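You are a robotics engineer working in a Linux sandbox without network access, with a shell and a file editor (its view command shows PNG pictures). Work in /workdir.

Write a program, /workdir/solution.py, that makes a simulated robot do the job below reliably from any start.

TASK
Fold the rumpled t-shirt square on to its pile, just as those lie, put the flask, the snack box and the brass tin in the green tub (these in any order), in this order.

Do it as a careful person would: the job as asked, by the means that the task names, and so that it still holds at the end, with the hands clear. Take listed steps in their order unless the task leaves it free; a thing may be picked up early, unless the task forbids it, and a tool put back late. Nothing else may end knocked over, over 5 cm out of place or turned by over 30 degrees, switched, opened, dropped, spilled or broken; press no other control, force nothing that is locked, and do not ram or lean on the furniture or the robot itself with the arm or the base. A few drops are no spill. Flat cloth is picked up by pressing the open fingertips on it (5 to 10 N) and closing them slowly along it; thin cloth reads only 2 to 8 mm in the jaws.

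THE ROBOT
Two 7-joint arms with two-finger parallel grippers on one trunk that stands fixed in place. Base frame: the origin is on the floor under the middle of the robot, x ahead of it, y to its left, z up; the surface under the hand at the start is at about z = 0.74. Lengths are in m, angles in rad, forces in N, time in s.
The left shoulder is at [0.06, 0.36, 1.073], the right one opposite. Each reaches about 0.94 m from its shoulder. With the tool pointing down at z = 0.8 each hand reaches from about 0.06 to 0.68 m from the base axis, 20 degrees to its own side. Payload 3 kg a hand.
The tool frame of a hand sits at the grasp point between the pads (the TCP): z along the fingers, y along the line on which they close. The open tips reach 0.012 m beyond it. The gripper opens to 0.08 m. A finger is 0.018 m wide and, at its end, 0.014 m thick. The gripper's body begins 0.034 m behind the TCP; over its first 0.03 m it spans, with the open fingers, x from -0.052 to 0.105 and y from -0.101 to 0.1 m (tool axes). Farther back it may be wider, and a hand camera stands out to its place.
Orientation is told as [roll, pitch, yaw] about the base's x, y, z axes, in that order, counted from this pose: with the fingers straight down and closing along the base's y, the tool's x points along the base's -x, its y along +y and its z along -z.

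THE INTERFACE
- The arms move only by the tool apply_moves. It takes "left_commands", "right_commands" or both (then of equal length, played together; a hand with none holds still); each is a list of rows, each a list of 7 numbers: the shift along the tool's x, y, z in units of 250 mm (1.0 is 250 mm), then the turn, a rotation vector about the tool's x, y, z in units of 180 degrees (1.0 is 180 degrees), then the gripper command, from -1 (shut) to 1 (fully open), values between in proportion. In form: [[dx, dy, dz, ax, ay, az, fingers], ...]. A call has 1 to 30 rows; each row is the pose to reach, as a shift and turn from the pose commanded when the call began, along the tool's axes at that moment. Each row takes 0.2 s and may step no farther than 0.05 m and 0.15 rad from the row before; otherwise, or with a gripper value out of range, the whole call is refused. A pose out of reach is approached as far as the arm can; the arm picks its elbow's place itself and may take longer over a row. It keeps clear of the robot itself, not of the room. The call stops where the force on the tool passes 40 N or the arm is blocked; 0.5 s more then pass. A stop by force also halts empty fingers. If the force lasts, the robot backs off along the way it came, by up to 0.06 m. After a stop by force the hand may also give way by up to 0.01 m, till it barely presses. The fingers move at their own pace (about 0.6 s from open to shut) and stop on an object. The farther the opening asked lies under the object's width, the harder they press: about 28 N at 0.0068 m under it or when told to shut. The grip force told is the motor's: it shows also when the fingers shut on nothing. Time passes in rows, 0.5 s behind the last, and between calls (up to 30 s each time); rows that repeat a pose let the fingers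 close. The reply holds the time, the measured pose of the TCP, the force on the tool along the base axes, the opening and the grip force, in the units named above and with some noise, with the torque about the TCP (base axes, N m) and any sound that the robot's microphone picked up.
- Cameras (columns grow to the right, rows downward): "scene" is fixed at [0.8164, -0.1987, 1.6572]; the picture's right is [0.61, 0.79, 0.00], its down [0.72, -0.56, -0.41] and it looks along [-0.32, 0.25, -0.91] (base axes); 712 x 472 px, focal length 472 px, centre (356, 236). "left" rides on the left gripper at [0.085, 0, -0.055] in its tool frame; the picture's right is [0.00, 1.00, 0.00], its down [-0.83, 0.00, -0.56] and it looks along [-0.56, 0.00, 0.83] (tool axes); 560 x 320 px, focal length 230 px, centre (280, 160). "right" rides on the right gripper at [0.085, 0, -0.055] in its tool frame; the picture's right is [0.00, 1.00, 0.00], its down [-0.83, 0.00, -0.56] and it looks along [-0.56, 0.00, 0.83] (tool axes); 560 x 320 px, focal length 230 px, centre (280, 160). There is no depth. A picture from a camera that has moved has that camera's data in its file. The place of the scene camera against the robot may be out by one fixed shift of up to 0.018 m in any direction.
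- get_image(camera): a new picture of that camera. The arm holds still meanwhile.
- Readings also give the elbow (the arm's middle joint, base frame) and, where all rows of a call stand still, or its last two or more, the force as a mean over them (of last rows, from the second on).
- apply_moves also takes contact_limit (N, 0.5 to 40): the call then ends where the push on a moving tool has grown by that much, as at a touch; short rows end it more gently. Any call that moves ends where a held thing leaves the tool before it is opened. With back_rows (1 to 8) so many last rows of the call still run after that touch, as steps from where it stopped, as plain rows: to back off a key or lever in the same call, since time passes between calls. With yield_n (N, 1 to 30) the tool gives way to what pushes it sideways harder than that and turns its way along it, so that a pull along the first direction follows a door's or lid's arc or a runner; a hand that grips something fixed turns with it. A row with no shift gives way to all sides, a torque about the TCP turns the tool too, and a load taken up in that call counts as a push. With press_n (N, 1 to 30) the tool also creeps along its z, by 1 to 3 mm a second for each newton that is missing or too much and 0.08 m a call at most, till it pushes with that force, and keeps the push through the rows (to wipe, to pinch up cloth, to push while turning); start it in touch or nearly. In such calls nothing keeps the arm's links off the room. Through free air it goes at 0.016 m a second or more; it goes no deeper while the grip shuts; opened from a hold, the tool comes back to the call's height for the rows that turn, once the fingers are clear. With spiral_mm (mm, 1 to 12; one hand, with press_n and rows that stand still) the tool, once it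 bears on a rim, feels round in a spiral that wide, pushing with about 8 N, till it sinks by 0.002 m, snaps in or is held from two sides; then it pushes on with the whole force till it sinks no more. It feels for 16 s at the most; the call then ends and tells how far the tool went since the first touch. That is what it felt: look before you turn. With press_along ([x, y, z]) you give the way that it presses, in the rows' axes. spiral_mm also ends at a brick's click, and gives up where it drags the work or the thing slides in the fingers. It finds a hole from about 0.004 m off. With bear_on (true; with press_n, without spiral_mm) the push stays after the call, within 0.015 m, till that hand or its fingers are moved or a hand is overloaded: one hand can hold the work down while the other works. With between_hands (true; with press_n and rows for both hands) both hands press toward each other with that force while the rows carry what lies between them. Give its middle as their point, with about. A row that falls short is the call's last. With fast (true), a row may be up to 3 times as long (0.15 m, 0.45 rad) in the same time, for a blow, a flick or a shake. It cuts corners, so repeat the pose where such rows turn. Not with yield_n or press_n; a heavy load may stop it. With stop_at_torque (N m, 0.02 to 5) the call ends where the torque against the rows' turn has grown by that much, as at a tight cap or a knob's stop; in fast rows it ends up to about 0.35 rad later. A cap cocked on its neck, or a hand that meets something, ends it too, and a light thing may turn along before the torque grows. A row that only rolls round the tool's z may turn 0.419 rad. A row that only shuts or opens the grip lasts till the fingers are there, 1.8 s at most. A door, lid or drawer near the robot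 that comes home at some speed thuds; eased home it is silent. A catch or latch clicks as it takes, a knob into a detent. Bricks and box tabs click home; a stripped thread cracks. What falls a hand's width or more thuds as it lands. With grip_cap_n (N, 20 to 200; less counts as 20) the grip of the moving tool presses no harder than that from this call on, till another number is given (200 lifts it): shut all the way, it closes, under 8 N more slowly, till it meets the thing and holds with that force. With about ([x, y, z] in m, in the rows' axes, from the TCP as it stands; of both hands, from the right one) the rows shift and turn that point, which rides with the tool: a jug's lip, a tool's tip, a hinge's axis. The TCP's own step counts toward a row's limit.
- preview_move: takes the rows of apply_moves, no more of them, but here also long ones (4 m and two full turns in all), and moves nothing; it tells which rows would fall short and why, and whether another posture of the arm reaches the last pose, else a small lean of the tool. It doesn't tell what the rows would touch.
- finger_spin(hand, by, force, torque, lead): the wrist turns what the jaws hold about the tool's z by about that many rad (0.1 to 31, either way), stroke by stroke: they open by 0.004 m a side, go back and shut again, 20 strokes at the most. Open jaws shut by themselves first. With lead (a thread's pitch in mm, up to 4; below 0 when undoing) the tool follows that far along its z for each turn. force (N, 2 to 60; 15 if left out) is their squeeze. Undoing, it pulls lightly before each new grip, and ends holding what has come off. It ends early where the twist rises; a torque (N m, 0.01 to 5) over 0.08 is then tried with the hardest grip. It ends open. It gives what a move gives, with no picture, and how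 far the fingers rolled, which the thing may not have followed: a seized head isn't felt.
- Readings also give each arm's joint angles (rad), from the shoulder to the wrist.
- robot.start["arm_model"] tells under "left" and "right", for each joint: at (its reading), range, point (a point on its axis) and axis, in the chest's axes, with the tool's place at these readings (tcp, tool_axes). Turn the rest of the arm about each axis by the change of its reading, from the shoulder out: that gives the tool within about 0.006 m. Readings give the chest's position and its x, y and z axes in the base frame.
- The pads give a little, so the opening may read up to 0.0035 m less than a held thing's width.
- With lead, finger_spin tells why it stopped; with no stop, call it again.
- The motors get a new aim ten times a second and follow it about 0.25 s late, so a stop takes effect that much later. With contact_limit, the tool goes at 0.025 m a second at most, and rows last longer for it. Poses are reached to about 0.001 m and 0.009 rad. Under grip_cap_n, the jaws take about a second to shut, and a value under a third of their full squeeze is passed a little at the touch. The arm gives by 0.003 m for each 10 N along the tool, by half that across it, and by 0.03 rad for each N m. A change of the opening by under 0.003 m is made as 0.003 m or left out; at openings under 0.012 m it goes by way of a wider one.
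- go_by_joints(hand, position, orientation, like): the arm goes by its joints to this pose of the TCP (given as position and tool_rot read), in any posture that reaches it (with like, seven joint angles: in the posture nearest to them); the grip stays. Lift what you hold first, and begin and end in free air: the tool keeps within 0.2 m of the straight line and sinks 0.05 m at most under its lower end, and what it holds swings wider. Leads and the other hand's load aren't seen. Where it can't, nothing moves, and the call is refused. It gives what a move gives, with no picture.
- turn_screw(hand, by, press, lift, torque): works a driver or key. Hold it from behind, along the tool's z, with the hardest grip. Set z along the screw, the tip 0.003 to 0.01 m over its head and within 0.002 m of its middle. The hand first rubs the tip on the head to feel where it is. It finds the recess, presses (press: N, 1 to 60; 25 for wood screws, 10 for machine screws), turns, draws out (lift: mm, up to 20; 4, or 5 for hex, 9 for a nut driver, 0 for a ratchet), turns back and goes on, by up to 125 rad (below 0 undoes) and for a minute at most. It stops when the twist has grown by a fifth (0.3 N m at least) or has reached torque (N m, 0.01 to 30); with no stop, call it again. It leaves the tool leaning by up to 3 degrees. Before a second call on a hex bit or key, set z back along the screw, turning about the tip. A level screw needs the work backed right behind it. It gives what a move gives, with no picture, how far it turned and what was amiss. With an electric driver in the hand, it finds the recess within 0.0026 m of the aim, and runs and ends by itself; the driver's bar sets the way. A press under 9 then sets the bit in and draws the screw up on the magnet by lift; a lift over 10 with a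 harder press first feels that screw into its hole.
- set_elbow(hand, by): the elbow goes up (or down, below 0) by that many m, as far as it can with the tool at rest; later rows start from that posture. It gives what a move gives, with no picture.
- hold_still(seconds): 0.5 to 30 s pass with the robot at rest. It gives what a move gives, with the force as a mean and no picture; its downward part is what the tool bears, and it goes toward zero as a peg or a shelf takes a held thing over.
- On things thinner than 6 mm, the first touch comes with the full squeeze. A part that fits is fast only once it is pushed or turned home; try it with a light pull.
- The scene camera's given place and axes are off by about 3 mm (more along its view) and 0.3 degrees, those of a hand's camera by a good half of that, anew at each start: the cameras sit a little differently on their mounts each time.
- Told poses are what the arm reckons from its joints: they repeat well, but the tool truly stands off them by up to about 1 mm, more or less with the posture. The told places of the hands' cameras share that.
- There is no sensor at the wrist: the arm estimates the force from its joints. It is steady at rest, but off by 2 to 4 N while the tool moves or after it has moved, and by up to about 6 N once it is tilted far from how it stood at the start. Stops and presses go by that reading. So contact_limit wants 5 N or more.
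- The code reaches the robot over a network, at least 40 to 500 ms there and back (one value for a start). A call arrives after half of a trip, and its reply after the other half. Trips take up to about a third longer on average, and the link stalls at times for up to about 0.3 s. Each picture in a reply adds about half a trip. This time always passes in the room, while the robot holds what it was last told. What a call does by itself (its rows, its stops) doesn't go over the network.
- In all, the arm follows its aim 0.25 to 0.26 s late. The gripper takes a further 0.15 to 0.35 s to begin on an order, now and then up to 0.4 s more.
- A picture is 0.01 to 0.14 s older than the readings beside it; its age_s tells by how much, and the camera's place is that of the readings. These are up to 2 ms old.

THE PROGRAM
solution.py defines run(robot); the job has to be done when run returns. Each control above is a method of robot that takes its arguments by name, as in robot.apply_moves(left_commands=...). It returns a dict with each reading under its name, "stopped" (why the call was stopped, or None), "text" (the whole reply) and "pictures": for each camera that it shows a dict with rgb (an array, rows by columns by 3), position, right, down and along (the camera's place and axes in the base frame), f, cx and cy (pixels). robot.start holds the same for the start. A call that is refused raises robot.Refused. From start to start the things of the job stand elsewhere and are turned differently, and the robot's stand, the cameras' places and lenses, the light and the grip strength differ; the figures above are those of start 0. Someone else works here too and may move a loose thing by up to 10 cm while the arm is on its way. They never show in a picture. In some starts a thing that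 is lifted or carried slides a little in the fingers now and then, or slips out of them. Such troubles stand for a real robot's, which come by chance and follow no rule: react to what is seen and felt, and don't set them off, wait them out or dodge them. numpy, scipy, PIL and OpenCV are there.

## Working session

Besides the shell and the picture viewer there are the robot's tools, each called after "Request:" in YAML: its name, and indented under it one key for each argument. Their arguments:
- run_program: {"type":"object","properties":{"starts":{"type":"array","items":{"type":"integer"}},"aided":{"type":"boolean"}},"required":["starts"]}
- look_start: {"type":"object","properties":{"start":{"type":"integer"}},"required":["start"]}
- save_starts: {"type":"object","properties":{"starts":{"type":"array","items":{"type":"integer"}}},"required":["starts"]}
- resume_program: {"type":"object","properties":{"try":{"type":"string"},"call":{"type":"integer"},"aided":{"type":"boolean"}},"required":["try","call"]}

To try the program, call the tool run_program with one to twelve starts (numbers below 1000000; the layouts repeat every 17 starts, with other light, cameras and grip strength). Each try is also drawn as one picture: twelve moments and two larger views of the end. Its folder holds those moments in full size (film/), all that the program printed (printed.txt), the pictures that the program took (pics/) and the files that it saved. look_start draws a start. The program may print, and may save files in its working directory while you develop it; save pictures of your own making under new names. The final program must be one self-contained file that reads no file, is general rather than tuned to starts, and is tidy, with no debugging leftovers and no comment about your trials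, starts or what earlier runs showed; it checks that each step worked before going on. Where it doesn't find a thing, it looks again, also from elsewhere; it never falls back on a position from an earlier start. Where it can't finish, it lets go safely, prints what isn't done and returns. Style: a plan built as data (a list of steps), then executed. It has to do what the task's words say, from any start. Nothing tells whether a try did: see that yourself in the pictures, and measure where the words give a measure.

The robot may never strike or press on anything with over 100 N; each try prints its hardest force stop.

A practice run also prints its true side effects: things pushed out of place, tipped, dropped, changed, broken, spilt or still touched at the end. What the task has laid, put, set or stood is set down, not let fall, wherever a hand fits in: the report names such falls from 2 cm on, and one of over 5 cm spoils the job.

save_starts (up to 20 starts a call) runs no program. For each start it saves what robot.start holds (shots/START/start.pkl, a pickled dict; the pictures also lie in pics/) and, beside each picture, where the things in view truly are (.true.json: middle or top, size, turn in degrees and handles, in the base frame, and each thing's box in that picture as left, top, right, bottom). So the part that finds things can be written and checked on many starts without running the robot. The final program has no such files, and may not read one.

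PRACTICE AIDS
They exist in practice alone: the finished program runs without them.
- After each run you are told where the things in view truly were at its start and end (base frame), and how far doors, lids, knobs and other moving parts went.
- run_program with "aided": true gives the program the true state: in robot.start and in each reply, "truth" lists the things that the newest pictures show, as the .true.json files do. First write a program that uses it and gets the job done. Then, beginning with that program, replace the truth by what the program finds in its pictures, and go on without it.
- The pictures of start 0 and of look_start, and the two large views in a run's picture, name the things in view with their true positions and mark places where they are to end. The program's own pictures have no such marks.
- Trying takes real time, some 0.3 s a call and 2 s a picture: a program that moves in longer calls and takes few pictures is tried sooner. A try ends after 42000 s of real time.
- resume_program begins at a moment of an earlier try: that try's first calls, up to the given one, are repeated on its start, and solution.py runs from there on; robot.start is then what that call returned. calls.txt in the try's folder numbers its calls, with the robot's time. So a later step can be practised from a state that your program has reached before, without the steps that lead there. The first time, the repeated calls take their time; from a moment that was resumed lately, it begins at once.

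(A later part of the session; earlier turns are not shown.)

```bash
cd /workdir; cat src/4_things.py
```

```text
# ---------------------------------------------------------------------------------------------
# Handling the rigid things.
# ---------------------------------------------------------------------------------------------

# height: of the TCP over the thing's foot; width: between the pads; opening: on the way in
Grasp = namedtuple("Grasp", "height width opening")
GRASPS = {"tub": Grasp(0.028, 0.004, 0.04), "flask": Grasp(0.108, 0.05, 0.08),
          "snack box": Grasp(0.026, 0.053, 0.08), "brass tin": Grasp(0.028, 0.054, 0.08)}
TUB_FLOOR = TABLE + 0.005
PLACES_IN_TUB = {"snack box": (-0.033, 0.024), "brass tin": (0.03, -0.042), "flask": (0.05, 0.035)}
SURVEY = {"right": [(x, -0.5) for x in (0.38, 0.52, 0.66, 0.80)],
          "left": [(x, 0.08) for x in (0.38, 0.52, 0.66, 0.80)]}
SMALL_THINGS = ("flask", "snack box", "brass tin")
PILE_STAND = np.array([0.565, -0.13])
LONGEST_PUSH = 0.33


class Bench:
    """The table with the rigid things on it."""

    def __init__(self, rig):
        self.rig = rig
        self.low = self.high = None
        self.things, self.homes, self.floors = {}, {}, {}
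        self.overview, self.shirt = [], None
        self.chance = np.random.default_rng(0)

    def note(self, name, box, floor=TABLE):
        self.things[name], self.floors[name] = box, floor
        self.rig.obstacles[name] = (box, floor + KINDS[name].height)

    def all_but(self, *names):
        """The other things on the table, the shirt included, with the heights of their tops."""
        shapes = dict(self.rig.obstacles, **({"shirt": (self.shirt, TABLE + 0.075)} if self.shirt else {}))
        return [(name, *shape) for name, shape in shapes.items() if name not in names]

    def look_over(self, shift=0.0):
        return [picture for hand, spots in SURVEY.items()
                for picture in self.rig.look_down(np.array(spots) + [0, shift], 0.5, [hand])]

    def survey(self):
        pictures = self.overview
        for shift in (0.0, 0.12, -0.12):
            pictures += self.look_over(shift)
            table = find_table(pictures)
            found = {name: find_thing(pictures, name) for name in KINDS}
            missing = [name for name, box in found.items() if box is None] + ["table"] * (table is None)
            if not missing:
                break
        else:
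            raise Trouble("could not find: " + ", ".join(missing))
        self.low, self.high = table
        self.rig.wall = self.high[0] + 0.02
        for name, box in found.items():
            self.note(name, box)
        self.face_pile()

    def face_pile(self):
        """Let the pile's heading point to the end at which its collars lie."""
        pile, top = self.see("pile"), TABLE + KINDS["pile"].height
        picture, = self.rig.look_down([pile.centre], 0.42)
        headings = pile.heading + np.array([0, np.pi])
        contrasts = [find_collar(picture, Lie(pile.centre + 0.1 * unit(heading), heading + np.pi), top)[0]
                     for heading in headings]
        self.note("pile", pile._replace(heading=wrap(headings[np.argmax(contrasts)])))

    def see(self, name):
        """Look at a thing from right above; if it is not there, all round that place."""
        floor, (last, heading, _) = self.floors[name], self.things[name]
        height = floor - TABLE + KINDS[name].height + (0.36 if name in ("tub", "pile") else 0.28)
        for _ in range(3):
            box = find_thing(self.rig.look_down([last], height, period=QUARTER), name, floor)
            if box is None:
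                ring = last + np.array([[-0.14, 0], [0, 0], [0.14, 0]])
                box = find_thing(self.rig.look_down(ring, 0.5), name, floor)
            if box is None:
                box = find_thing(self.look_over(), name, floor)
            if box is None:
                raise Trouble(f"the {name} is not to be seen")
            box = box._replace(heading=heading + wrap(box.heading - heading, np.pi))
            self.note(name, box, floor)
            if length(box.centre - last) < 0.03:
                break
            last = box.centre
        return box

    def busy_areas(self):
        """Where the shirt is worked on, and where the pile is slid along."""
        far = max(0.88, self.low[0] + 0.53)
        lane = self.pile_stand() - self.things["pile"].centre
        return [Box(np.array([(self.low[0] + far) / 2, 0.02]), 0.0, (far - self.low[0], 0.64)),
                Box(self.pile_stand() - lane / 2 - [0, 0.06], bearing(lane), (length(lane) + 0.34, 0.29))]

    def pile_stand(self):
        """Where both hands reach the pile."""
        return np.array([min(self.things["pile"].centre[0], PILE_STAND[0]), PILE_STAND[1]])

    def room_at(self, name, heading, centres, areas, ignore=()):
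        """How much room a thing would have at each of the centres."""
        rim = Box(np.zeros(2), heading, KINDS[name].sides).rim()
        rims = centres[:, None] + np.vstack([rim, rim / 2, [0, 0]])
        room = np.min([area.gap(rims).min(axis=1) for area in areas], axis=0, initial=1.0)
        room -= 0.05 * (name == "flask")
        for other, box, _ in self.all_but(name, *ignore):
            spare = 0.07 if "flask" in (name, other) else 0.035
            room = np.minimum(room, box.gap(rims).min(axis=1) - spare)
        return room

    def free_spots(self, name, areas, ignore=(), both_hands=False):
        """Places on the table for a thing, the best first."""
        axes = [np.arange(low, high, 0.015) for low, high in zip(self.low, self.high)]
        centres = np.array(list(itertools.product(*axes)))
        spans = np.array([length(centres - arm.shoulder[:2]) for arm in self.rig.arms.values()])
        span = (spans.max(axis=0) if both_hands else spans.min(axis=0)) - 0.07 * (name == "tub")
        effort = 0.3 * span if both_hands else 0.03 * length(centres - self.things[name].centre)
        spots = []
        first = self.homes.get(name, self.things[name]).heading
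        for heading in first + wrap(np.array([0, QUARTER]) - first, np.pi) if name == "tub" else (first,):
            half = Box(np.zeros(2), heading, KINDS[name].sides).rim().max(axis=0)
            inset = half - 0.015 if name == "tub" else np.full(2, 0.05)
            fits = ((centres > self.low + inset) & (centres < self.high - inset - [0.05, 0])).all(axis=1)
            fits &= (span > 0.33) & (span < 0.85)
            room = self.room_at(name, heading, centres, areas, ignore)
            cost = effort + 0.9 * np.maximum(0, span - 0.76) - np.minimum(room, 0.05)
            spots += [(cost[k], Box(centres[k], heading, KINDS[name].sides))
                      for k in np.flatnonzero(fits & (room > -0.03))]
        kept = []
        for _, box in sorted(spots, key=lambda spot: spot[0]):
            if len(kept) < 8 and all(length(box.centre - other.centre) > 0.06 for other in kept):
                kept.append(box)
        return kept

    def holds(self, name, hand):
        """Ways of gripping a thing: the place of the TCP from its middle, and the yaw."""
        box = self.things[name]
        if name == "tub":
            walls = [(box.heading + k * QUARTER, box.sides[k % 2] / 2 - 0.004) for k in range(4)]
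            return [(out * unit(angle), yaw, 5 * (out - 0.08)) for angle, out in walls
                    for yaw in usable_yaws(hand, angle + QUARTER, np.pi)]
        yaws = usable_yaws(hand, box.heading, np.pi) if name == "snack box" else usable_yaws(hand, 0.0, 0.49)
        return [(np.zeros(2), yaw, 0.0) for yaw in yaws]

    def carry_heights(self, name, line):
        """How high the thing's foot has to be along a line, to pass over what is in the way."""
        radius = length(KINDS[name].sides) / 2 + 0.025
        heights = np.full(len(line), TABLE + 0.025)
        for _, box, top in self.all_but(name):
            heights = np.maximum(heights, np.where(box.gap(line) < radius, top + 0.025, 0))
        return ndimage.maximum_filter1d(heights, 3, mode="nearest")

    def plan_carry(self, name, goal, floor, misses):
        """The best way of taking a thing to a goal. After misses, other ways get a chance."""
        box, grasp = self.things[name], GRASPS[name]
        in_tub = floor != TABLE
        period = 2 * np.pi if name == "tub" else np.pi if in_tub and name != "flask" else QUARTER
        share = np.linspace(0, 1, 2 + int(length(goal.centre - box.centre) / 0.04))
        line = box.centre + share[:, None] * (goal.centre - box.centre)
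        heights = self.carry_heights(name, line) + grasp.height
        low, set_down = self.floors[name] + grasp.height, floor + grasp.height
        leans = ((0.0, 0.25, 0.5) if name == "tub" else (0.0, 0.15, -0.15) if in_tub and name != "flask"
                 else (0.0, 0.25, -0.2, 0.5, 0.75))
        hover = KINDS[name].height - grasp.height + 0.095
        choices = []
        for hand in HANDS:
            shoulder = self.rig.arms[hand].shoulder[:2]
            if max(length(xy - shoulder) for xy in (box.centre, goal.centre)) > 0.97:
                continue
            options = []
            for (offset, yaw, cost), lean in itertools.product(self.holds(name, hand), leans):
                start = box.heading if name in ("tub", "snack box") else yaw
                turns = wrap(goal.heading - start, period) + period * np.arange(-2, 3)
                clear = 0.025 * lean * (name == "tub")
                for turn in turns[np.abs(turns) < 2.4]:
                    path = np.array([way(xy + spun(offset, part * turn), z + clear, yaw + part * turn,
                                         -lean * unit(yaw + part * turn), 0.0)
                                     for xy, z, part in zip(line, heights, share)])
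                    take, put = path[0].copy(), path[-1].copy()
                    take[[2, 6]], put[2] = (low + clear, grasp.opening), set_down + clear
                    over, near, off = take.copy(), put.copy(), put.copy()
                    over[:3] -= hover * axes_of(take)[:, 2]
                    off[:3] -= hover * axes_of(put)[:, 2]
                    near[2] += 0.025
                    off[6] = grasp.width + 0.014
                    options.append(Option([over[None], take[None], np.vstack([path, near]), put[None], off[None]],
                                          cost + 2.5 * abs(lean) + 0.3 * abs(turn) + min(misses, 3) * self.chance.random()))
            choices.append(self.rig.choose({hand: options}, (name, "tub") if in_tub else (name,)))
        return min(choices, key=lambda choice: choice.cost, default=Choice({}, {}, np.inf))

    def aim_again(self, name, hand, legs):
        """From right over a small thing, look once more and mend the legs. False if it has moved."""
        floor, planned = self.floors[name], self.things[name]
        box = find_thing([self.rig.picture(hand)], name, floor)
        if box is None:
            return False
        self.note(name, box, floor)
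        turn = wrap(box.heading - planned.heading, np.pi) * (name == "snack box")
        if length(box.centre - planned.centre) > 0.015 or abs(turn) > 0.2:
            return False
        for pose in (legs[0][0], legs[1][0], legs[2][0]):
            pose[:2] += box.centre - planned.centre
            pose[3] += turn
        return self.rig.move({hand: legs[0]})

    def carry(self, name, choice, floor):
        """Take a thing up and set it down. Tells whether it stayed in the hand all the way."""
        rig, grasp = self.rig, GRASPS[name]
        (hand, legs), = choice.legs.items()
        rig.begin(choice)
        if name != "tub" and not self.aim_again(name, hand, legs):
            return False
        held = rig.play(choice, 1, contact_limit=10)
        if held:
            rig.move({hand: [rig.changed(hand, opening=0.0)]}, grip_cap_n=20 if name == "snack box" else 200)
            held = abs(rig.width(hand) - grasp.width) < (0.0033 if name == "tub" else 0.007)
        if not held:
            rig.move({hand: [rig.changed(hand, opening=grasp.opening), legs[0][0]]}, grip_cap_n=200)
            return False
        box, take, set_down = self.things[name], legs[1][0], legs[3][0][2] - 0.002
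        self.homes.setdefault(name, box)
        arrived = rig.play(choice, 2, step=0.03)
        turn = rig.aim[hand][3] - take[3]
        box = Box(rig.aim[hand][:2] + spun(box.centre - take[:2], turn), box.heading + turn, box.sides)
        if not arrived:
            set_down, floor = set_down + TABLE - floor, TABLE
        if rig.width(hand) > grasp.width / 3:
            rig.move({hand: [rig.changed(hand, (0, 0, set_down - rig.aim[hand][2]))]}, contact_limit=6)
        else:
            arrived = False
        opened = rig.changed(hand, opening=legs[4][0][6])
        rig.move({hand: [opened]})
        rig.move({hand: [np.r_[opened[:3] + legs[4][0][:3] - legs[3][0][:3], opened[3:]]]}, grip_cap_n=200)
        self.note(name, box, floor)
        return arrived

    def bring(self, name, goals_of, floor=TABLE, tolerance=0.03):
        """Bring a thing to the first of its goals that can be reached, and see that it is there."""
        self.see(name)
        for misses in range(8):
            goal, choice = self.first_carry(name, goals_of(), floor, misses)
            if choice.cost > TOO_COSTLY * 0.7:
                goal, choice = self.first_carry(name, self.free_spots(name, [], both_hands=True), TABLE, misses)
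                if choice.cost > TOO_COSTLY:
                    raise Trouble(f"no safe way to carry the {name}")
                self.carry(name, choice, TABLE)
                self.see(name)
                continue
            arrived = self.carry(name, choice, floor)
            if length(self.see(name).centre - goal.centre) < tolerance and arrived:
                return
        raise Trouble(f"the {name} did not get to its place")

    def first_carry(self, name, goals, floor, misses):
        """The first goal that a carry reaches with ease; else the one that it reaches best."""
        best = (None, Choice({}, {}, np.inf))
        for goal in goals:
            choice = self.plan_carry(name, goal, floor, misses)
            if choice.cost < best[1].cost:
                best = (goal, choice)
            if choice.cost < TOO_COSTLY / 2:
                break
        return best

    def clear_room(self):
        """Set the tub and the small things aside, out of the way of the shirt and the pile."""
        areas = self.busy_areas()
        for_tub = [self.things["tub"]] + self.free_spots("tub", areas, SMALL_THINGS)[:1]
        kept_clear = areas + [box._replace(sides=np.add(box.sides, 0.07)) for box in for_tub]
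        waiting = [name for name in SMALL_THINGS if self.room_at(
            name, self.things[name].heading, self.things[name].centre[None], kept_clear)[0] < 0.01] + ["tub"]
        for name in waiting * 2:
            if name not in waiting:
                continue
            try:
                if name == "tub":
                    self.bring(name, lambda: self.free_spots("tub", areas))
                else:
                    self.bring(name, lambda: self.free_spots(name, kept_clear))
                waiting.remove(name)
            except Trouble as trouble:
                print(trouble)
        if waiting:
            raise Trouble("still in the way: " + ", ".join(waiting))

    def put_tub_back(self):
        home = self.homes.get("tub")
        if home is None:
            return
        if self.shirt and self.shirt.gap(home.rim()).min() < 0:
            raise Trouble("the shirt lies where the tub stood")
        self.bring("tub", lambda: [home], tolerance=0.015)

    def put_in_tub(self, name):
        def goals():
            tub = self.see("tub")
            return [Box(tub.centre + spun(PLACES_IN_TUB[name], tub.heading), tub.heading + QUARTER, KINDS[name].sides)]

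        self.bring(name, goals, TUB_FLOOR)

    def fetch_pile(self):
        self.homes.setdefault("pile", self.see("pile"))
        self.slide_pile(self.pile_stand(), 0.035)

    def put_pile_back(self):
        if "pile" in self.homes:
            self.slide_pile(self.homes["pile"].centre, 0.025)

    def slide_pile(self, goal, tolerance):
        """Push the pile over the table with the two open fingertips of one hand."""
        pile = self.things["pile"]
        for _ in range(8):
            if length(goal - pile.centre) < tolerance:
                return
            shift, choice = self.plan_push(pile, goal)
            self.rig.begin(choice)
            if self.rig.play(choice, 1, contact_limit=10) and self.rig.play(choice, 2, step=0.007):
                self.note("pile", pile._replace(centre=pile.centre + shift), self.floors["pile"])
                self.rig.play(choice, 3, step=0.012)
            (hand, legs), = choice.legs.items()
            self.rig.move({hand: self.rig.aim[hand] + legs[4] - legs[3]})
            pile = self.see("pile")
        raise Trouble("the pile did not get to its place")

    def plan_push(self, pile, goal):
        """A square push on the side of the pile that faces away from the goal, and its shift."""
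        error = goal - pile.centre
        side = int(np.round(wrap(bearing(error) - pile.heading) / QUARTER))
        normal = pile.heading + side * QUARTER
        course = unit(normal + np.clip(wrap(bearing(error) - normal), -0.3, 0.3))
        start = pile.centre - course * (pile.sides[side % 2] / 2 + 0.008)
        shift, back = course * min(error @ course, LONGEST_PUSH), -0.025 * course
        turn = np.clip(wrap(self.homes["pile"].heading - pile.heading), -0.15, 0.15)
        xy = start + np.array([back, back, 0.02 * course, shift, shift + back, shift + back])
        heights, turns = np.array([0.08, 0.009, 0.009, 0.009, 0.016, 0.08]), np.repeat([turn / 2, turn], 3)
        choices = []
        for hand in HANDS:
            options = []
            for yaw, lean in itertools.product(usable_yaws(hand, normal, np.pi), (0.25, 0.12, 0.02, 0.4)):
                ways = tips_at(xy, heights, yaw + turns, lean * unit(normal + turns).T, WIDE_OPEN)
                camera_over_pile = np.cos(yaw - normal) < 0 and self.floors["pile"] > TABLE
                options.append(Option([ways[:1], ways[1:2], ways[2:3], ways[3:4], ways[4:]],
                                      8 * abs(lean - 0.25) + 4 * camera_over_pile))
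            choices.append(self.rig.choose({hand: options}, ("pile",)))
        return shift, min(choices, key=lambda choice: choice.cost)
```

```bash
cd /workdir; cat src/5_cloth.py; cat dev/hook.py dev/e_full.py
```

```text
# ---------------------------------------------------------------------------------------------
# Handling the cloth: pinch it, let it hang, and draw it down on to the table or the pile.
# ---------------------------------------------------------------------------------------------

# opening: before the fingers shut; height: of the pressed cloth; firm: reading of a good hold
Pinch = namedtuple("Pinch", "opening height firm")
FLAT_PINCH = Pinch(0.03, 0.002, 0.0021)
CORNER_PINCH = Pinch(0.03, 0.0032, 0.0021)
DEEP_PINCH = Pinch(0.056, 0.005, 0.0049)
PILE_PINCH = Pinch(0.056, 0.054, 0.0021)
RELEASE_LEAN = 0.4
CATCH_BEARING = -1.3

# inward: the direction on the table that is to point at the other hand once the cloth hangs
# along: the hand's place then, from the middle of the line that the cloth hangs from
Grip = namedtuple("Grip", "xy inward closing pinch along")
# axis: of that line; forward: the way the hands go last; upright: share of the lift that is
# straight up; track: rows of x, y, height and how far the cloth's top has lain down (-1 to 1)
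Lay = namedtuple("Lay", "axis forward upright track")


class Cloth:
    """Takes up the cloth with one hand or both, and lays it down again."""

    def __init__(self, rig):
        self.rig = rig

    def carried(self, hand, xy, height, yaw, tilt):
        """Ways of the shut hand: tilted further where its reach needs that, and clear of the table."""
        tilt = tilt + self.rig.arms[hand].reach_tilt(tips_at(xy, height, yaw, tilt, 0.0))
        ways = tips_at(xy, height, yaw, tilt, 0.0)
        ways[..., 2] = np.maximum(ways[..., 2], TABLE + 0.012 - (axes_of(ways)[..., 2, :] @ HAND_CORNERS.T).min(axis=-1))
        return ways

    def laying(self, hand, lay, along, yaw, splay):
        """The ways of a hand through a lay, and those on which it then leaves the cloth."""
        track = np.array(lay.track, float) + [*(along * unit(lay.axis)), 0, 0]
        homeward = 0.2 * unit(bearing(HOME[hand][:2] - track[-1, :2]))
        away = [track[-1] + [*(ahead * unit(lay.forward) + part * homeward), up, 0]
                for ahead, up, part in ((0.02, 0.004, 0), (0.04, 0.03, 0), (0.04, 0.06, 0), (0, 0.19, 1))]
        rows = np.vstack([track, away])
        tilt = -RELEASE_LEAN * rows[:, 3:] * unit(lay.forward) - splay * np.sign(along) * unit(lay.axis)
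        tilt[-1] = 0
        ways = self.carried(hand, rows[:, :2], rows[:, 2], yaw, tilt)
        ways[len(track):, 6] = 0.02
        return ways[:len(track)], ways[len(track):]

    def options(self, hand, grip, middle, swing, lay, skews):
        """A hand's ways of coming down on a grip, lifting it with a swing, and laying it."""
        outward = lay.axis + np.pi * (grip.along < 0)
        turn = swing + wrap(outward + np.pi - grip.inward - swing)
        share = np.r_[0, np.linspace(0, 1, 7)][:, None]
        radius = (1 - share) * length(grip.xy - middle) + share * abs(grip.along)
        xy = (1 - share) * middle + share * lay.track[0][:2] + radius * unit(outward - (1 - share[:, 0]) * swing).T
        height = np.r_[grip.pinch.height + 0.037, lay.track[0][2] * np.minimum(1, lay.upright + 1.2 * share[1:, 0])]
        steps = np.array([0.07, 0.022, 0.011, 0.005, 0]) + grip.pinch.height
        leaning, options = np.minimum(1, 3 * share), []
        for skew, pitch, splay in itertools.product(skews, (0, 0.15, -0.15, 0.3, -0.3, -0.55), (0, 0.15, 0.3, 0.45)):
            for yaw in usable_yaws(hand, grip.closing + skew - QUARTER, np.pi):
                down = tips_at(grip.xy, steps, yaw, pitch * unit(yaw), grip.pinch.opening)
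                turns = share[:, 0] * turn
                tilt = leaning * splay * unit(grip.inward + turns).T + (1 - leaning) * pitch * unit(yaw + turns).T
                up = self.carried(hand, xy, height, yaw + turns, tilt)
                options.append(Option([down[:1], down[1:], up, *self.laying(hand, lay, grip.along, yaw + turn, splay)],
                                      3 * abs(skew) + 2 * abs(pitch) + splay + 0.05 * abs(yaw)))
        return options

    def plan(self, grips, lay, skews):
        """The best choice of hands and postures for the grips. A single grip is the right hand's."""
        middle = np.mean([grip.xy for grip in grips], axis=0)
        if len(grips) == 1:
            return self.rig.choose({"right": self.options("right", grips[0], middle, 0.0, lay, skews)})
        choices = [Choice({}, {}, np.inf)]
        for held in (dict(zip(HANDS, grips)), dict(zip(HANDS, grips[::-1]))):
            first = wrap(bearing(held["left"].xy - middle) - QUARTER)
            last = wrap(lay.axis - QUARTER * np.sign(held["left"].along))
            if max(abs(first), abs(last)) < 2.0:
                choices.append(self.rig.choose({hand: self.options(hand, grip, middle, last - first, lay, skews)
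                                                for hand, grip in held.items()}))
        return min(choices, key=lambda choice: choice.cost)

    def best(self, candidates, skews=(0.0,)):
        """Of candidates given as cost, grips and lay: the best one's choice and lay, or two Nones."""
        least, best = np.inf, (None, None)
        for cost, grips, lay in sorted(candidates, key=lambda candidate: candidate[0]):
            if cost < least:
                choice = self.plan(grips, lay, skews)
                if choice.cost < TOO_COSTLY and cost + choice.cost < least:
                    least, best = cost + choice.cost, (choice, lay)
        return best

    def holding(self, hands):
        return all(self.rig.width(hand) > 0.0006 for hand in hands)

    def pinch(self, choice, pinch):
        """Press the open fingertips on the cloth and shut them. Tells whether all hands hold."""
        rig = self.rig
        idle = {hand: rig.force(hand)[2] for hand in choice.legs}
        rig.play(choice, 1)
        empty = list(choice.legs)
        for attempt in range(3):
            if attempt:
                rig.move({hand: [rig.changed(hand, opening=pinch.opening + 0.008 * attempt)] for hand in empty})
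            for _ in range(4):
                lacks = {hand: 8 + 4 * attempt - abs(rig.force(hand)[2] - idle[hand]) for hand in empty}
                if all(-6 < lack < 4 for lack in lacks.values()):
                    break
                rig.move({hand: [rig.changed(hand, (0, 0, -0.00035 * lack))] for hand, lack in lacks.items()})
            rig.move({hand: [rig.changed(hand, opening=0.0)] for hand in empty})
            empty = [hand for hand in empty if rig.width(hand) < pinch.firm / (1 + attempt // 2)]
            if not empty:
                return True
        return False

    def lift(self, choice, pinch):
        """Pinch the cloth and lift it. If that fails, let go and tell so."""
        self.rig.begin(choice)
        if self.pinch(choice, pinch) and self.rig.play(choice, 2) and self.holding(choice.legs):
            return True
        self.let_go(choice.legs)
        return False

    def lay(self, layings, pace):
        """Lay the cloth down and leave it. Tells whether it was held to the end."""
        rig = self.rig
        if not (rig.move({hand: ways for hand, (ways, _) in layings.items()}, step=pace) and self.holding(layings)):
            self.let_go(layings)
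            return False
        rig.move({hand: [rig.changed(hand, opening=away[0, 6])] for hand, (_, away) in layings.items()})
        rig.move({hand: away[:-1] for hand, (_, away) in layings.items()}, step=0.02)
        rig.move({hand: away[-1:] for hand, (_, away) in layings.items()})
        return True

    def handle(self, choice, pinch, pace):
        return self.lift(choice, pinch) and self.lay({hand: legs[3:] for hand, legs in choice.legs.items()}, pace)

    def let_go(self, hands):
        """Draw whatever is still held down toward the middle of the table, and open the hands."""
        rig = self.rig
        middle = np.mean([rig.aim[hand][:3] for hand in hands], axis=0)
        if middle[2] > TABLE + 0.13:
            shift = 0.2 * unit(bearing([0.6, 0.0] - middle[:2]))
            rig.move({hand: [self.carried(hand, rig.aim[hand][:2] + shift, np.float64(0.09), rig.aim[hand][3],
                                          rig.aim[hand][4:6].clip(-0.3, 0.3))] for hand in hands})
        rig.move({hand: [rig.changed(hand, opening=0.05)] for hand in hands})
        rig.move({hand: [rig.changed(hand, (0, 0, 0.08))] for hand in hands})

    @staticmethod
    def catching(tip, tilt, crowded=0):
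        """The left hand's ways of coming up under a tip that hangs in the air.

        Where a second tip crowds it from one side, a finger first sweeps it away from that one.
        """
        steps = [(0.12, 0, -0.045), (0.01, 0, -0.04)]
        steps += [(0, 0, 0.001), (0, 0.036, 0.003), (0, 0.038, 0.017)] if crowded else [(0, 0, 0.016)]
        return np.array([way(tip[:2] - spun([back, crowded * aside], CATCH_BEARING), tip[2] + up,
                             CATCH_BEARING, tilt * unit(CATCH_BEARING), 0.042) for back, aside, up in steps])

    def catch(self, lay):
        """With the left hand, take the sleeve that hangs lowest from the right hand."""
        rig = self.rig
        top = rig.aim["right"][:3]
        views = np.array([way(top[:2] - 0.3 * unit(yaw), top[2] - 0.43, yaw, 1.2 * unit(yaw))
                          for yaw in CATCH_BEARING + np.array([-0.5, 0, 0.5])])
        views[:, :3] -= axes_of(views) @ CAMERA_ON_TOOL
        laying = self.laying("left", lay, 0.22, CATCH_BEARING, 0.15)
        choice = rig.choose({"left": [Option([views, self.catching(top - [0, 0, 0.44], tilt), *laying], 8 * (1.9 - tilt))
                                      for tilt in (1.9, 1.75, 1.6, 1.45)]})
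        rig.swing_out("left", 0.0)
        rig.enter(choice)
        for _ in range(4):
            pictures = []
            for view in views:
                rig.move({"left": [view]})
                pictures.append(rig.picture("left"))
            tip, crowded = hanging_sleeve(pictures, top)
            if tip is None:
                return False
            ways = self.catching(tip, length(choice.legs["left"][1][0, 4:6]), crowded)
            if rig.move({"left": ways[:2]}) and rig.move({"left": ways[2:]}, step=0.014):
                rig.move({"left": [rig.changed("left", opening=0.0)]})
                if rig.width("left") > 0.001:
                    return True
            rig.move({"left": ways[[-1, 1, 0]]})
        return False


# ---------------------------------------------------------------------------------------------
# Spreading and folding the shirt.
# ---------------------------------------------------------------------------------------------

HANG = np.array([0.56, -0.12, 0.72])
HAND_RANGE = (0.28, 0.92)
FOLD_ROLL = 0.012
FOLDED_TOP = TABLE + 0.06
SKEWS = (0.0, 0.4, -0.4, 0.8, -0.8)
FLAT_ENOUGH, DOUBLED_ENOUGH, FRONT_SHOWS = 0.86, 0.89, 0.022


class Shirt:
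    """The shirt: what it looks like now, and the moves that take it a stage on."""

    def __init__(self, rig, bench):
        self.rig, self.bench, self.cloth = rig, bench, Cloth(rig)
        self.sight = None

    def take_in(self, pictures):
        shadows = []
        for name, picture in itertools.product(("pile", "brass tin"), pictures):
            box, top = self.rig.obstacles[name]
            eye, rim = np.array(picture["position"]), box.rim(0.016)
            raised = eye[:2] + (rim - eye[:2]) * (eye[2] - TABLE) / (eye[2] - top)
            shadows.append(cv2.convexHull(np.vstack([rim, raised]).astype(np.float32))[:, 0])
        self.sight = Sight(pictures, self.bench.low + 0.005, self.bench.high, shadows)
        if self.sight.area > 0.005:
            self.bench.shirt = self.sight.extent()
        return self.sight.whole

    def find(self):
        if not self.take_in(self.bench.overview):
            self.search()

    def search(self):
        if not self.take_in(self.bench.look_over()):
            self.take_in(self.bench.look_over(-0.12) + self.bench.look_over(0.12))
        if self.sight.area < 0.005:
            raise Trouble("the shirt is not to be seen")

    def look(self):
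        centre, _, sides = self.bench.shirt
        for offsets, height in (([0.0], np.clip(1.45 * max(sides), 0.35, 0.44)), ([-0.14, 0.14], 0.5)):
            if self.take_in(self.rig.look_down(centre + np.outer(offsets, [1, 0]), height)):
                return
        self.search()

    def face_up(self, lie, z=TABLE + 0.003):
        """The lie, set right by the collar, if the collar's front shows; else None."""
        picture, = self.rig.look_down([lie.place([0, 0.03])], z - TABLE + 0.3)
        contrast, neck = find_collar(picture, lie, z)
        return lie._replace(neck=neck) if contrast > FRONT_SHOWS else None

    def prepare(self, candidates, skews=(0.0,)):
        """The best of the candidates. The shirt is looked for next where that one lays it."""
        choice, lay = self.cloth.best(candidates, skews)
        if choice:
            self.bench.shirt = Box(np.mean([lay.track[1][:2], lay.track[-1][:2]], axis=0), 0.0, (0.3, 0.3))
        return choice, lay

    def along_table(self, forward, drop):
        """The lay, toward the robot or away from it, of cloth that hangs by `drop`."""
        near, back = self.bench.low[0], -np.cos(forward)
        end = max(0.41, near + 0.045) if back > 0 else max(0.79, near + 0.42)
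        start = np.clip(end + back * (drop + 0.11), *HAND_RANGE)
        return Lay(QUARTER, forward, 0.4, [(x, -0.02, height, laid) for x, height, laid in (
            (np.clip(start, 0.5, 0.66), drop + 0.04, 0), (start, drop + 0.03, 0),
            (end + back * 0.1, 0.08, 0.3), (end, 0.012, 1))])

    def hang_and_spread(self):
        """Hang the shirt by a sleeve, take the other one too, and lay out what hangs between."""
        lay = self.along_table(np.pi, 0.33)
        up = lay._replace(upright=0.5, track=[(*(HANG + [0, 0.22, 0]), 0)] + lay.track)
        grips = [Grip(self.sight.foothold(tip, direction), direction + np.pi, direction, CORNER_PINCH, -0.22)
                 for tip, direction in self.sight.cuffs()[:2] + self.sight.tips()]
        choice, _ = self.prepare([(9 * rank, [grip], up) for rank, grip in enumerate(grips)], SKEWS)
        if not choice:
            raise Trouble("no corner of the shirt is in reach")
        if self.cloth.lift(choice, CORNER_PINCH):
            hands = HANDS if self.cloth.catch(lay) else ("right",)
            span = np.clip(length(self.rig.aim["left"][:3] - self.rig.aim["right"][:3]) - 0.01, 0.2, 0.5)
            if "left" not in hands:
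                self.rig.go_home(["left"])
            self.cloth.lay({hand: self.cloth.laying(hand, lay, SIDE[hand] * span / 2, self.rig.aim[hand][3], 0.15)
                            for hand in hands}, 0.04)

    def spread_by(self, corners, closings, drop, turn_over=None):
        """Lift the shirt by two corners and lay it out. False if the arms cannot do that."""
        ends = [self.sight.foothold(corner, closing) for corner, closing in zip(corners, closings)]
        span, axis = length(ends[0] - ends[1]) + 0.004, bearing(ends[0] - ends[1])
        body_side = np.sign((self.sight.points.mean(axis=0) - ends[0]) @ unit(axis - QUARTER))
        candidates = []
        for sense, forward in itertools.product((1, -1), (np.pi, 0.0)):
            grips = [Grip(xy, axis + np.pi * (1 - k), closing, CORNER_PINCH, sense * span * (0.5 - k))
                     for k, (xy, closing) in enumerate(zip(ends, closings))]
            if turn_over in (None, sense * body_side * np.cos(forward) > 0):
                candidates.append((abs(wrap(axis - sense * QUARTER)) + 5 * (forward == 0), grips,
                                   self.along_table(forward, drop)))
        choice, _ = self.prepare(candidates, SKEWS[:3])
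        if choice:
            self.cloth.handle(choice, CORNER_PINCH, 0.04)
        return bool(choice)

    def spread_by_hem(self, corners, turn_over=None):
        return self.spread_by(corners, [bearing(corners[0] - corners[1]) + QUARTER] * 2, LENGTH - 0.01, turn_over)

    def spread_by_sleeves(self):
        """After a lay by a sleeve and a hem corner, the other sleeve shows its cuff."""
        tips = self.sight.tips(2.2)
        for cuff in self.sight.cuffs()[:2] if tips else []:
            other = max(tips, key=lambda tip: length(tip[0] - cuff[0]))
            if cuff[0][0] > other[0][0] + 0.1 and length(other[0] - cuff[0]) > 0.38:
                return self.spread_by(*zip(cuff, other), 0.33)
        return False

    def double(self, lie):
        """Lift the flat shirt by its middle line and lay it down doubled, the collar's half on top."""
        ends = [self.sight.foothold(lie.place([side * (HALF_WIDTH - 0.011), CREASE]), lie.heading, 0.022, 6)
                for side in (1, -1)]
        span = length(ends[0] - ends[1]) + 0.003
        grips = [Grip(xy, lie.heading + side * QUARTER, lie.heading, FLAT_PINCH, side * span / 2)
                 for side, xy in zip((1, -1), ends)]
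        candidates = []
        for shift in (0.0, -0.03, 0.03, -0.055, -0.075):
            x, y = max(0.56, self.bench.low[0] + 0.2) + shift, PILE_STAND[1] + 0.25 + CREASE / 2
            track = [(x, y - short, height, laid) for short, height, laid in (
                (0.3, 0.25, 0), (0.32, 0.22, 0), (0.14, 0.06, 0.5), (0.08, 0.03, 0.8), (FLAT_PINCH.opening / 2, 0.015, 1))]
            candidates.append((30 * abs(shift), grips, Lay(0.0, QUARTER, 1.0, track)))
        choice, _ = self.prepare(candidates)
        if choice:
            self.cloth.handle(choice, FLAT_PINCH, 0.03)
        return bool(choice)

    def spread_and_double(self):
        """Work on the shirt, whatever it looks like, until it lies doubled with its front up."""
        moves = ["none"]
        for _ in range(14):
            self.look()
            if moves[-1] == "double":
                lie, match = self.sight.fit(DOUBLED)
                if match > DOUBLED_ENOUGH and self.face_up(lie):
                    return
            lie, match = self.sight.fit(FLAT)
            if match > FLAT_ENOUGH:
                hem, front = lie.place([[HALF_WIDTH, LENGTH], [-HALF_WIDTH, LENGTH]]), self.face_up(lie)
                if front and self.double(front):
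                    moves.append("double")
                    continue
                done = self.spread_by_hem(hem, not front) and "turn"
            else:
                hem = self.sight.hem() if moves[-1] not in ("hem", "turn") else None
                done = hem is not None and (self.spread_by_hem(hem, False) or self.spread_by_hem(hem, True)) and "hem"
                done = done or moves[-1] == "hang" and self.spread_by_sleeves() and "sleeves"
            if not done:
                self.hang_and_spread()
            moves.append(done or "hang")
        raise Trouble("the shirt could not be spread")

    def fold_onto_pile(self):
        """Lift the doubled shirt by one side's fold line and lay it on the pile in a Z.

        The far side comes down first, the middle is laid back over it, and the side that hangs
        from the hands goes under last.
        """
        self.look()
        lie, match = self.sight.fit(DOUBLED)
        front = self.face_up(lie)
        if match < DOUBLED_ENOUGH or not front:
            raise Trouble("the shirt no longer lies doubled")
        across = unit(lie.heading + QUARTER)
        lie = lie._replace(neck=lie.neck + across * ((front.neck - lie.neck) @ across))
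        pile, top = self.rig.obstacles["pile"]
        collar, free = pile.heading, 2 * SIDE_FOLD - DEEP_PINCH.opening / 2
        middle = lie.place([0, CREASE / 2 - 0.005])
        candidates = []
        for side in (1, -1):
            ends = [self.sight.foothold(lie.place([side * (SIDE_FOLD - FOLD_ROLL), down]), lie.heading + QUARTER, 0.024, 6)
                    for down in (0.048, CREASE)]
            grips = [Grip(xy, lie.heading + np.pi * k, lie.heading + QUARTER, DEEP_PINCH, (middle - xy) @ unit(lie.heading))
                     for k, xy in enumerate(ends)]
            forward = collar + side * QUARTER
            track = [(*(pile.centre - (SIDE_FOLD + past) * unit(forward)), top - TABLE + height, laid)
                     for past, height, laid in (
                         (-0.21, 0.35, 0), (-0.21, 0.34, 0), (free - 0.081, 0.075, -0.3), (free - 0.041, 0.06, -0.3),
                         (0.03, free - 0.021, 0), (-0.005, free - 0.013, 0.3), (0.045 - free, 0.05, 1), (-free, 0.022, 1))]
            candidates.append((0.0, grips, Lay(collar, forward, 0.9, track)))
        choice, _ = self.prepare(candidates)
        if not choice or not self.cloth.handle(choice, DEEP_PINCH, 0.028):
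            raise Trouble("the shirt was not laid on the pile")
        self.bench.shirt = None
        self.bench.note("pile", pile, FOLDED_TOP - KINDS["pile"].height)

    def check_fold(self):
        """The shirt has to keep within the pile's outline and show its collar in the middle."""
        pile = self.bench.things["pile"]
        picture, = self.rig.look_down([pile.centre], 0.42, period=QUARTER)
        outlines = [on_plane(picture, outline, FOLDED_TOP) for outline in whole_blobs(picture, "yellow")]
        outline = max(outlines, key=len, default=np.zeros((1, 2)))
        if pile.gap(outline).max() > 0.02 or np.ptp(outline, axis=0).min() < SIDE_FOLD:
            raise Trouble("the shirt sticks out over the pile")
        lie = Lie(pile.centre + 0.1 * unit(pile.heading), pile.heading + np.pi)
        contrast, neck = find_collar(picture, lie, FOLDED_TOP)
        if contrast < FRONT_SHOWS or abs((neck - lie.neck) @ unit(pile.heading + QUARTER)) > 0.024:
            raise Trouble("the collar does not show in the middle")

    def take_off_pile(self):
        """Draw whatever cloth lies on the fetched pile off to the left, to begin anew."""
        pile = self.bench.things["pile"]
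        if length(pile.centre - self.bench.pile_stand()) > 0.1:
            return
        self.bench.note("pile", pile)
        x = max(0.46, self.bench.low[0] + 0.12)
        lay = Lay(QUARTER, np.pi, 0.9, [(x + 0.08, 0.17, 0.42, 0), (x + 0.08, 0.17, 0.25, 0), (x, 0.17, 0.03, 1)])
        choice, _ = self.prepare([(0.0, [Grip(pile.centre, QUARTER, QUARTER, PILE_PINCH, -0.001)], lay)], SKEWS)
        if choice:
            self.cloth.handle(choice, PILE_PINCH, 0.04)


# ======================= development only =======================
import pickle as _pickle, time as _time, os as _os
def LOG(*a):
    with open('log.txt','a') as f: print(*a,file=f)
class Proxy:
    def __init__(s,robot):
        s.r=robot; s.start=robot.start; s.Refused=robot.Refused; s.n=0; s.calls=0; s.t0=_time.time(); s.truth={t['name']:t for t in robot.start.get('truth') or []}
    def __getattr__(s,name):
        def call(**kw):
            import sys
            fr=sys._getframe(1); names=[]
            while fr and len(names)<4:
                n=fr.f_code.co_name
                if n not in('move','play','picture','run','<dictcomp>','<listcomp>','<module>'): names.append(n)
                fr=fr.f_back
            s.calls+=1
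            try: r=getattr(s.r,name)(**kw)
            except s.Refused as e: LOG(s.calls,'REFUSED',name,names,e); s.calls-=1; raise
            for t in r.get('truth') or []: s.truth[t['name']]=t
            if name=='get_image':
                s.n+=1; c=kw['camera']; _pickle.dump((r['pictures'][c],list(s.truth.values())),open(f'p{s.n:03d}.pkl','wb')); LOG(s.calls,f'PIC p{s.n:03d}',c,'<'.join(names[:3])); return r
            ex=[l[:90] for l in r['text'].split('\n') if not l.startswith(('left_','right_','chest','time:','stops so far')) and 'joints allow' not in l and l.strip()]
            hs=[h for h in HANDS if h+'_commands' in kw or kw.get('hand')==h]
            LOG(s.calls,f"t={r['time']:.1f}/{_time.time()-s.t0:.0f}",'<'.join(names[:2]),'J' if name=='go_by_joints' else len(kw.get('left_commands') or kw.get('right_commands') or []),*[f"|{h[0]} {' '.join('%.3f'%v for v in r[h+'_position'])} F{' '.join('%.0f'%v for v in r[h+'_wrist_force'][:2])} {r[h+'_wrist_force'][2]:.1f} w{r[h+'_width']*1000:.1f} g{r[h+'_finger_force']:.0f}" for h in hs],*(['!!',ex] if ex or r['stopped'] else []))
            _pickle.dump({k:v for k,v in r.items() if k not in('pictures','text')},open('readings.pk','ab'))
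            return r
        return call
def variant():
    for k in range(100):
        try: _os.close(_os.open(f'/tmp/var/{k}',_os.O_CREAT|_os.O_EXCL)); LOG('VARIANT',k); open(f'VARIANT_{k}','w'); return k
        except FileExistsError: pass
_begin=Rig.begin
def _logged_begin(self,choice):
    LOG('  choice %.1f'%choice.cost,{h:np.round(l[0][0][3:6],2).tolist() for h,l in choice.legs.items()}); _begin(self,choice)
Rig.begin=_logged_begin
def face_down(robot):
    t=robot.truth['yellow t-shirt']; c=np.array(t['own_corners'])[:,:2]; d=(c[0]+c[1]-c[2]-c[3]); v=c[3]-c.mean(0); return d[0]*v[1]-d[1]*v[0]>0
def tlog(robot,tag):
    t=robot.truth.get('yellow t-shirt'); LOG('##',tag,t and ' '.join('(%.3f %.3f %.3f)'%tuple(q) for q in t['own_corners']+[t['neck']]),t and t['top_z'])
LIMIT=140*60
def _wrap(cls,name,fmt):
    f=getattr(cls,name)
    def g(*a,**k):
        r=f(*a,**k); LOG('  #',name,fmt(r,a)); return r
    setattr(cls,name,g)
_wrap(Sight,'fit',lambda r,a:('FLAT' if a[1] is FLAT else 'DBL',r[0].neck.round(3).tolist(),round(wrap(r[0].heading),2),round(r[1],3),'area %.3f'%a[0].area))
_wrap(Sight,'hem',lambda r,a:None if r is None else r.round(3).tolist())
for _n in('spread_by_hem','spread_by_sleeves','double'): _wrap(Shirt,_n,lambda r,a:r)
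_wrap(Cloth,'pinch',lambda r,a:r); _wrap(Cloth,'catch',lambda r,a:r); _wrap(Cloth,'lay',lambda r,a:r)
_wrap(Bench,'see',lambda r,a:(a[1],r.centre.round(3).tolist(),round(r.heading,2)))
_fc=find_collar
def find_collar(*a,**k):
    r=_fc(*a,**k); LOG('  # collar %.3f'%r[0],np.round(r[1],3).tolist()); return r
_lt=hanging_sleeve
def hanging_sleeve(*a):
    r=_lt(*a); LOG('  # lowest',None if r[0] is None else r[0].round(3).tolist(),r[1]); return r
_look=Shirt.look
def _l(s):
    if _time.time()-s.rig.robot.t0>LIMIT and s.bench.things['pile'].centre[1]<-.3: raise Trouble('time limit')
    _look(s); tlog(s.rig.robot,'look down=%s'%(face_down(s.rig.robot) if s.rig.robot.truth else '?'))
Shirt.look=_l
_pinch=Cloth.pinch
def _p(s,choice,pinch):
    if 0:
        try:
            W={h:np.vstack(l[1:]) for h,l in choice.legs.items()}
            r=s.rig.robot.r.preview_move(**{h+'_commands':s.rig.commands(h,w[-30:]) for h,w in W.items()}); s.rig.robot.calls+=1
            LOG('  # preview',' '.join(l for l in r['text'].split('\n') if not l.startswith(('left_','right_','chest','time:')))[:400])
        except s.rig.robot.Refused as e: LOG('  # preview refused',e)
    return _pinch(s,choice,pinch)
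Cloth.pinch=_p
_wrap(Sight,'cuffs',lambda r,a:[q.round(3).tolist() for q,_ in r])
_mp=make_plan
def make_plan(bench,shirt):
    def w(action):
        name=getattr(action,'__name__',None) or action.args[0]
        def f():
            LOG('## STEP',name)
            if name=='take_off_pile' and _time.time()-bench.rig.robot.t0>LIMIT-45*60: LOG('## no time for retry'); raise Trouble('time limit')
            try: action()
            except Trouble as e: LOG('## TROUBLE',e); raise
            except bench.rig.robot.Refused: raise
            except Exception:
                import traceback; LOG('## CRASH',traceback.format_exc()); raise Trouble('crash')
            finally:
                if name in('check_fold','put_pile_back'): LOG('## T',bench.rig.robot.truth.get('yellow t-shirt'),bench.things.get('pile'))
        return f
    return [s._replace(actions=[w(a) for a in s.actions],remedy=[w(a) for a in s.remedy]) for s in _mp(bench,shirt)]
_run=run
def run(robot): _run(Proxy(robot))
```

```bash
cd /workdir/runs; for s in 137 140; do echo "=== $s"; awk '/## STEP fold_onto_pile/{f=1} f{print; n++} n>34{exit}' 024_start$s/log.txt | cut -c1-260; done
```

```text
=== 137
## STEP fold_onto_pile
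  choice 0.2 {'left': [0.0, -0.43, -0.0]}
242 t=506.7/4773 go_home<begin 7 |r 0.501 -0.339 1.030 F1 -1 1.1 w80.1 g0
243 t=509.8/4781 swing_out<begin 9 |l 0.500 0.341 1.030 F-0 0 -1.4 w80.1 g0
244 t=511.3/4786 take_posture<enter 1 |l 0.500 0.341 1.030 F-0 0 -1.3 w80.1 g0
245 t=513.6/4793 enter<begin 8 |l 0.624 0.108 1.094 F-1 0 0.4 w80.1 g0
246 PIC p043 left look_down<look<_l
## look down=True (0.697 0.033 0.742) (0.398 0.020 0.721) (0.381 0.100 0.636) (0.703 0.078 0.744) (0.524 0.003 0.742) 0.767
  # fit ('DBL', [0.543, 0.017], np.float64(1.57), np.float64(0.93), 'area 0.066')
  choice 0.0 {'left': [0.0, -0.43, -0.0]}
247 t=516.1/4802 go_home<begin 8 |l 0.500 0.340 1.030 F-0 -0 -0.8 w80.1 g0
248 t=516.9/4804 take_posture<enter 1 |l 0.500 0.340 1.030 F-1 -0 0.9 w80.1 g0
249 t=519.1/4810 enter<begin 8 |l 0.597 0.047 0.958 F0 0 0.4 w80.1 g0
250 PIC p044 left look_down<face_up<fold_onto_pile
  # collar 0.054 [0.525, 0.011]
## TROUBLE the shirt was not laid on the pile
## STEP take_off_pile
  choice 0.2 {'right': [0.0, 0.0, 0.0]}
251 t=526.4/4835 go_home<begin 8 |l 0.500 0.340 1.030 F0 0 -1.6 w80.1 g0
252 t=528.8/4842 swing_out<begin 9 |l 0.395 0.645 1.030 F-0 1 -1.2 w80.1 g0
253 t=530.3/4847 take_posture<enter 1 |r 0.500 -0.340 1.030 F0 -2 0.1 w80.1 g0
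254 t=532.8/4854 enter<begin 9 |r 0.563 -0.124 0.876 F-0 -1 -0.1 w55.9 g0
255 t=534.4/4858 pinch<g 5 |r 0.564 -0.124 0.806 F0 -0 0.5 w55.9 g0
256 t=535.1/4860 pinch<g 1 |r 0.564 -0.124 0.803 F1 1 0.4 w55.9 g0
257 t=535.9/4863 pinch<g 1 |r 0.564 -0.124 0.801 F0 1 -0.6 w55.9 g0
258 t=536.7/4865 pinch<g 1 |r 0.563 -0.124 0.798 F1 -1 -0.3 w55.9 g0
259 t=537.4/4868 pinch<g 1 |r 0.564 -0.124 0.796 F2 -1 -0.4 w55.9 g0
260 t=538.8/4872 pinch<g 1 |r 0.564 -0.124 0.796 F2 -1 -0.4 w0.0 g18
261 t=540.2/4876 pinch<g 1 |r 0.564 -0.124 0.796 F2 -1 -0.4 w64.2 g0
262 t=541.1/4880 pinch<g 1 |r 0.563 -0.124 0.792 F0 -0 1.1 w64.2 g1
263 t=542.3/4888 pinch<g 1 |r 0.563 -0.124 0.789 F-2 -1 4.9 w64.2 g0
264 t=543.0/4893 pinch<g 1 |r 0.563 -0.124 0.788 F-3 -2 8.2 w64.2 g0
265 t=545.0/4907 pinch<g 1 |r 0.563 -0.125 0.788 F-4 -2 10.0 w0.0 g20
266 t=547.4/4924 pinch<g 1 |r 0.562 -0.125 0.790 F-2 -1 4.6 w71.5 g0
267 t=548.2/4929 pinch<g 1 |r 0.562 -0.124 0.787 F-6 -4 16.9 w71.8 g0
=== 140
## STEP fold_onto_pile
  choice 0.6 {'left': [0.0, -0.36, -0.03]}
267 t=607.7/4852 go_home<begin 7 |r 0.500 -0.340 1.030 F0 -3 0.6 w79.9 g0
268 t=610.8/4860 swing_out<begin 9 |l 0.500 0.341 1.030 F1 0 -1.1 w19.4 g0
269 t=616.0/4874 take_posture<enter J |l 0.500 0.339 1.030 F1 0 -1.1 w19.4 g0
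270 t=618.1/4880 enter<begin 7 |l 0.653 0.129 1.099 F1 -1 -0.9 w79.9 g0
271 PIC p046 left look_down<look<_l
## look down=True (0.735 0.032 0.745) (0.448 0.025 0.714) (0.428 0.102 0.634) (0.776 0.121 0.741) (0.571 0.008 0.746) 0.767
  # fit ('DBL', [0.596, 0.016], np.float64(1.64), np.float64(0.938), 'area 0.066')
  choice 0.0 {'left': [0.0, -0.43, -0.0]}
272 t=620.4/4887 go_home<begin 7 |l 0.500 0.340 1.029 F0 0 -0.9 w79.9 g0
273 t=621.1/4889 take_posture<enter 1 |l 0.500 0.340 1.030 F0 -0 -0.6 w79.9 g0
274 t=623.7/4896 enter<begin 9 |l 0.648 0.046 0.958 F1 0 0.2 w79.9 g0
275 PIC p047 left look_down<face_up<fold_onto_pile
  # collar 0.066 [0.578, 0.016]
## TROUBLE the shirt was not laid on the pile
## STEP take_off_pile
  choice 0.1 {'right': [0.0, 0.0, 0.0]}
276 t=631.6/4921 go_home<begin 9 |l 0.500 0.340 1.030 F1 -1 -0.2 w79.9 g0
277 t=632.4/4925 take_posture<enter 1 |r 0.500 -0.340 1.030 F2 -3 0.3 w79.9 g0
278 t=634.8/4931 enter<begin 9 |r 0.555 -0.110 0.876 F1 -3 3.3 w56.1 g0
279 t=636.4/4936 pinch<g 5 |r 0.555 -0.110 0.806 F1 -4 0.6 w56.1 g0
280 t=637.1/4939 pinch<g 1 |r 0.554 -0.110 0.804 F2 -3 0.0 w56.1 g0
281 t=637.9/4941 pinch<g 1 |r 0.554 -0.110 0.802 F3 -3 0.5 w56.1 g0
282 t=638.7/4943 pinch<g 1 |r 0.555 -0.110 0.800 F2 -2 0.5 w56.1 g0
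283 t=639.5/4945 pinch<g 1 |r 0.555 -0.110 0.799 F2 -2 0.8 w56.1 g0
284 t=640.7/4948 pinch<g 1 |r 0.555 -0.110 0.799 F2 -2 0.8 w0.0 g29
285 t=641.9/4951 pinch<g 1 |r 0.555 -0.110 0.799 F2 -2 0.8 w63.9 g0
286 t=642.7/4953 pinch<g 1 |r 0.555 -0.110 0.795 F1 -1 0.7 w63.9 g0
287 t=643.5/4957 pinch<g 1 |r 0.555 -0.110 0.793 F1 -2 1.9 w63.9 g0
288 t=644.2/4962 pinch<g 1 |r 0.555 -0.110 0.790 F-1 -4 8.4 w63.9 g0
289 t=645.1/4967 pinch<g 1 |r 0.554 -0.110 0.788 F-1 -4 9.3 w63.9 g0
290 t=646.5/4977 pinch<g 1 |r 0.555 -0.110 0.788 F-0 -5 9.3 w0.0 g26
291 t=648.7/4991 pinch<g 1 |r 0.554 -0.110 0.790 F1 -2 5.6 w71.7 g0
292 t=649.5/4996 pinch<g 1 |r 0.554 -0.110 0.787 F-4 -5 17.4 w71.7 g0
```

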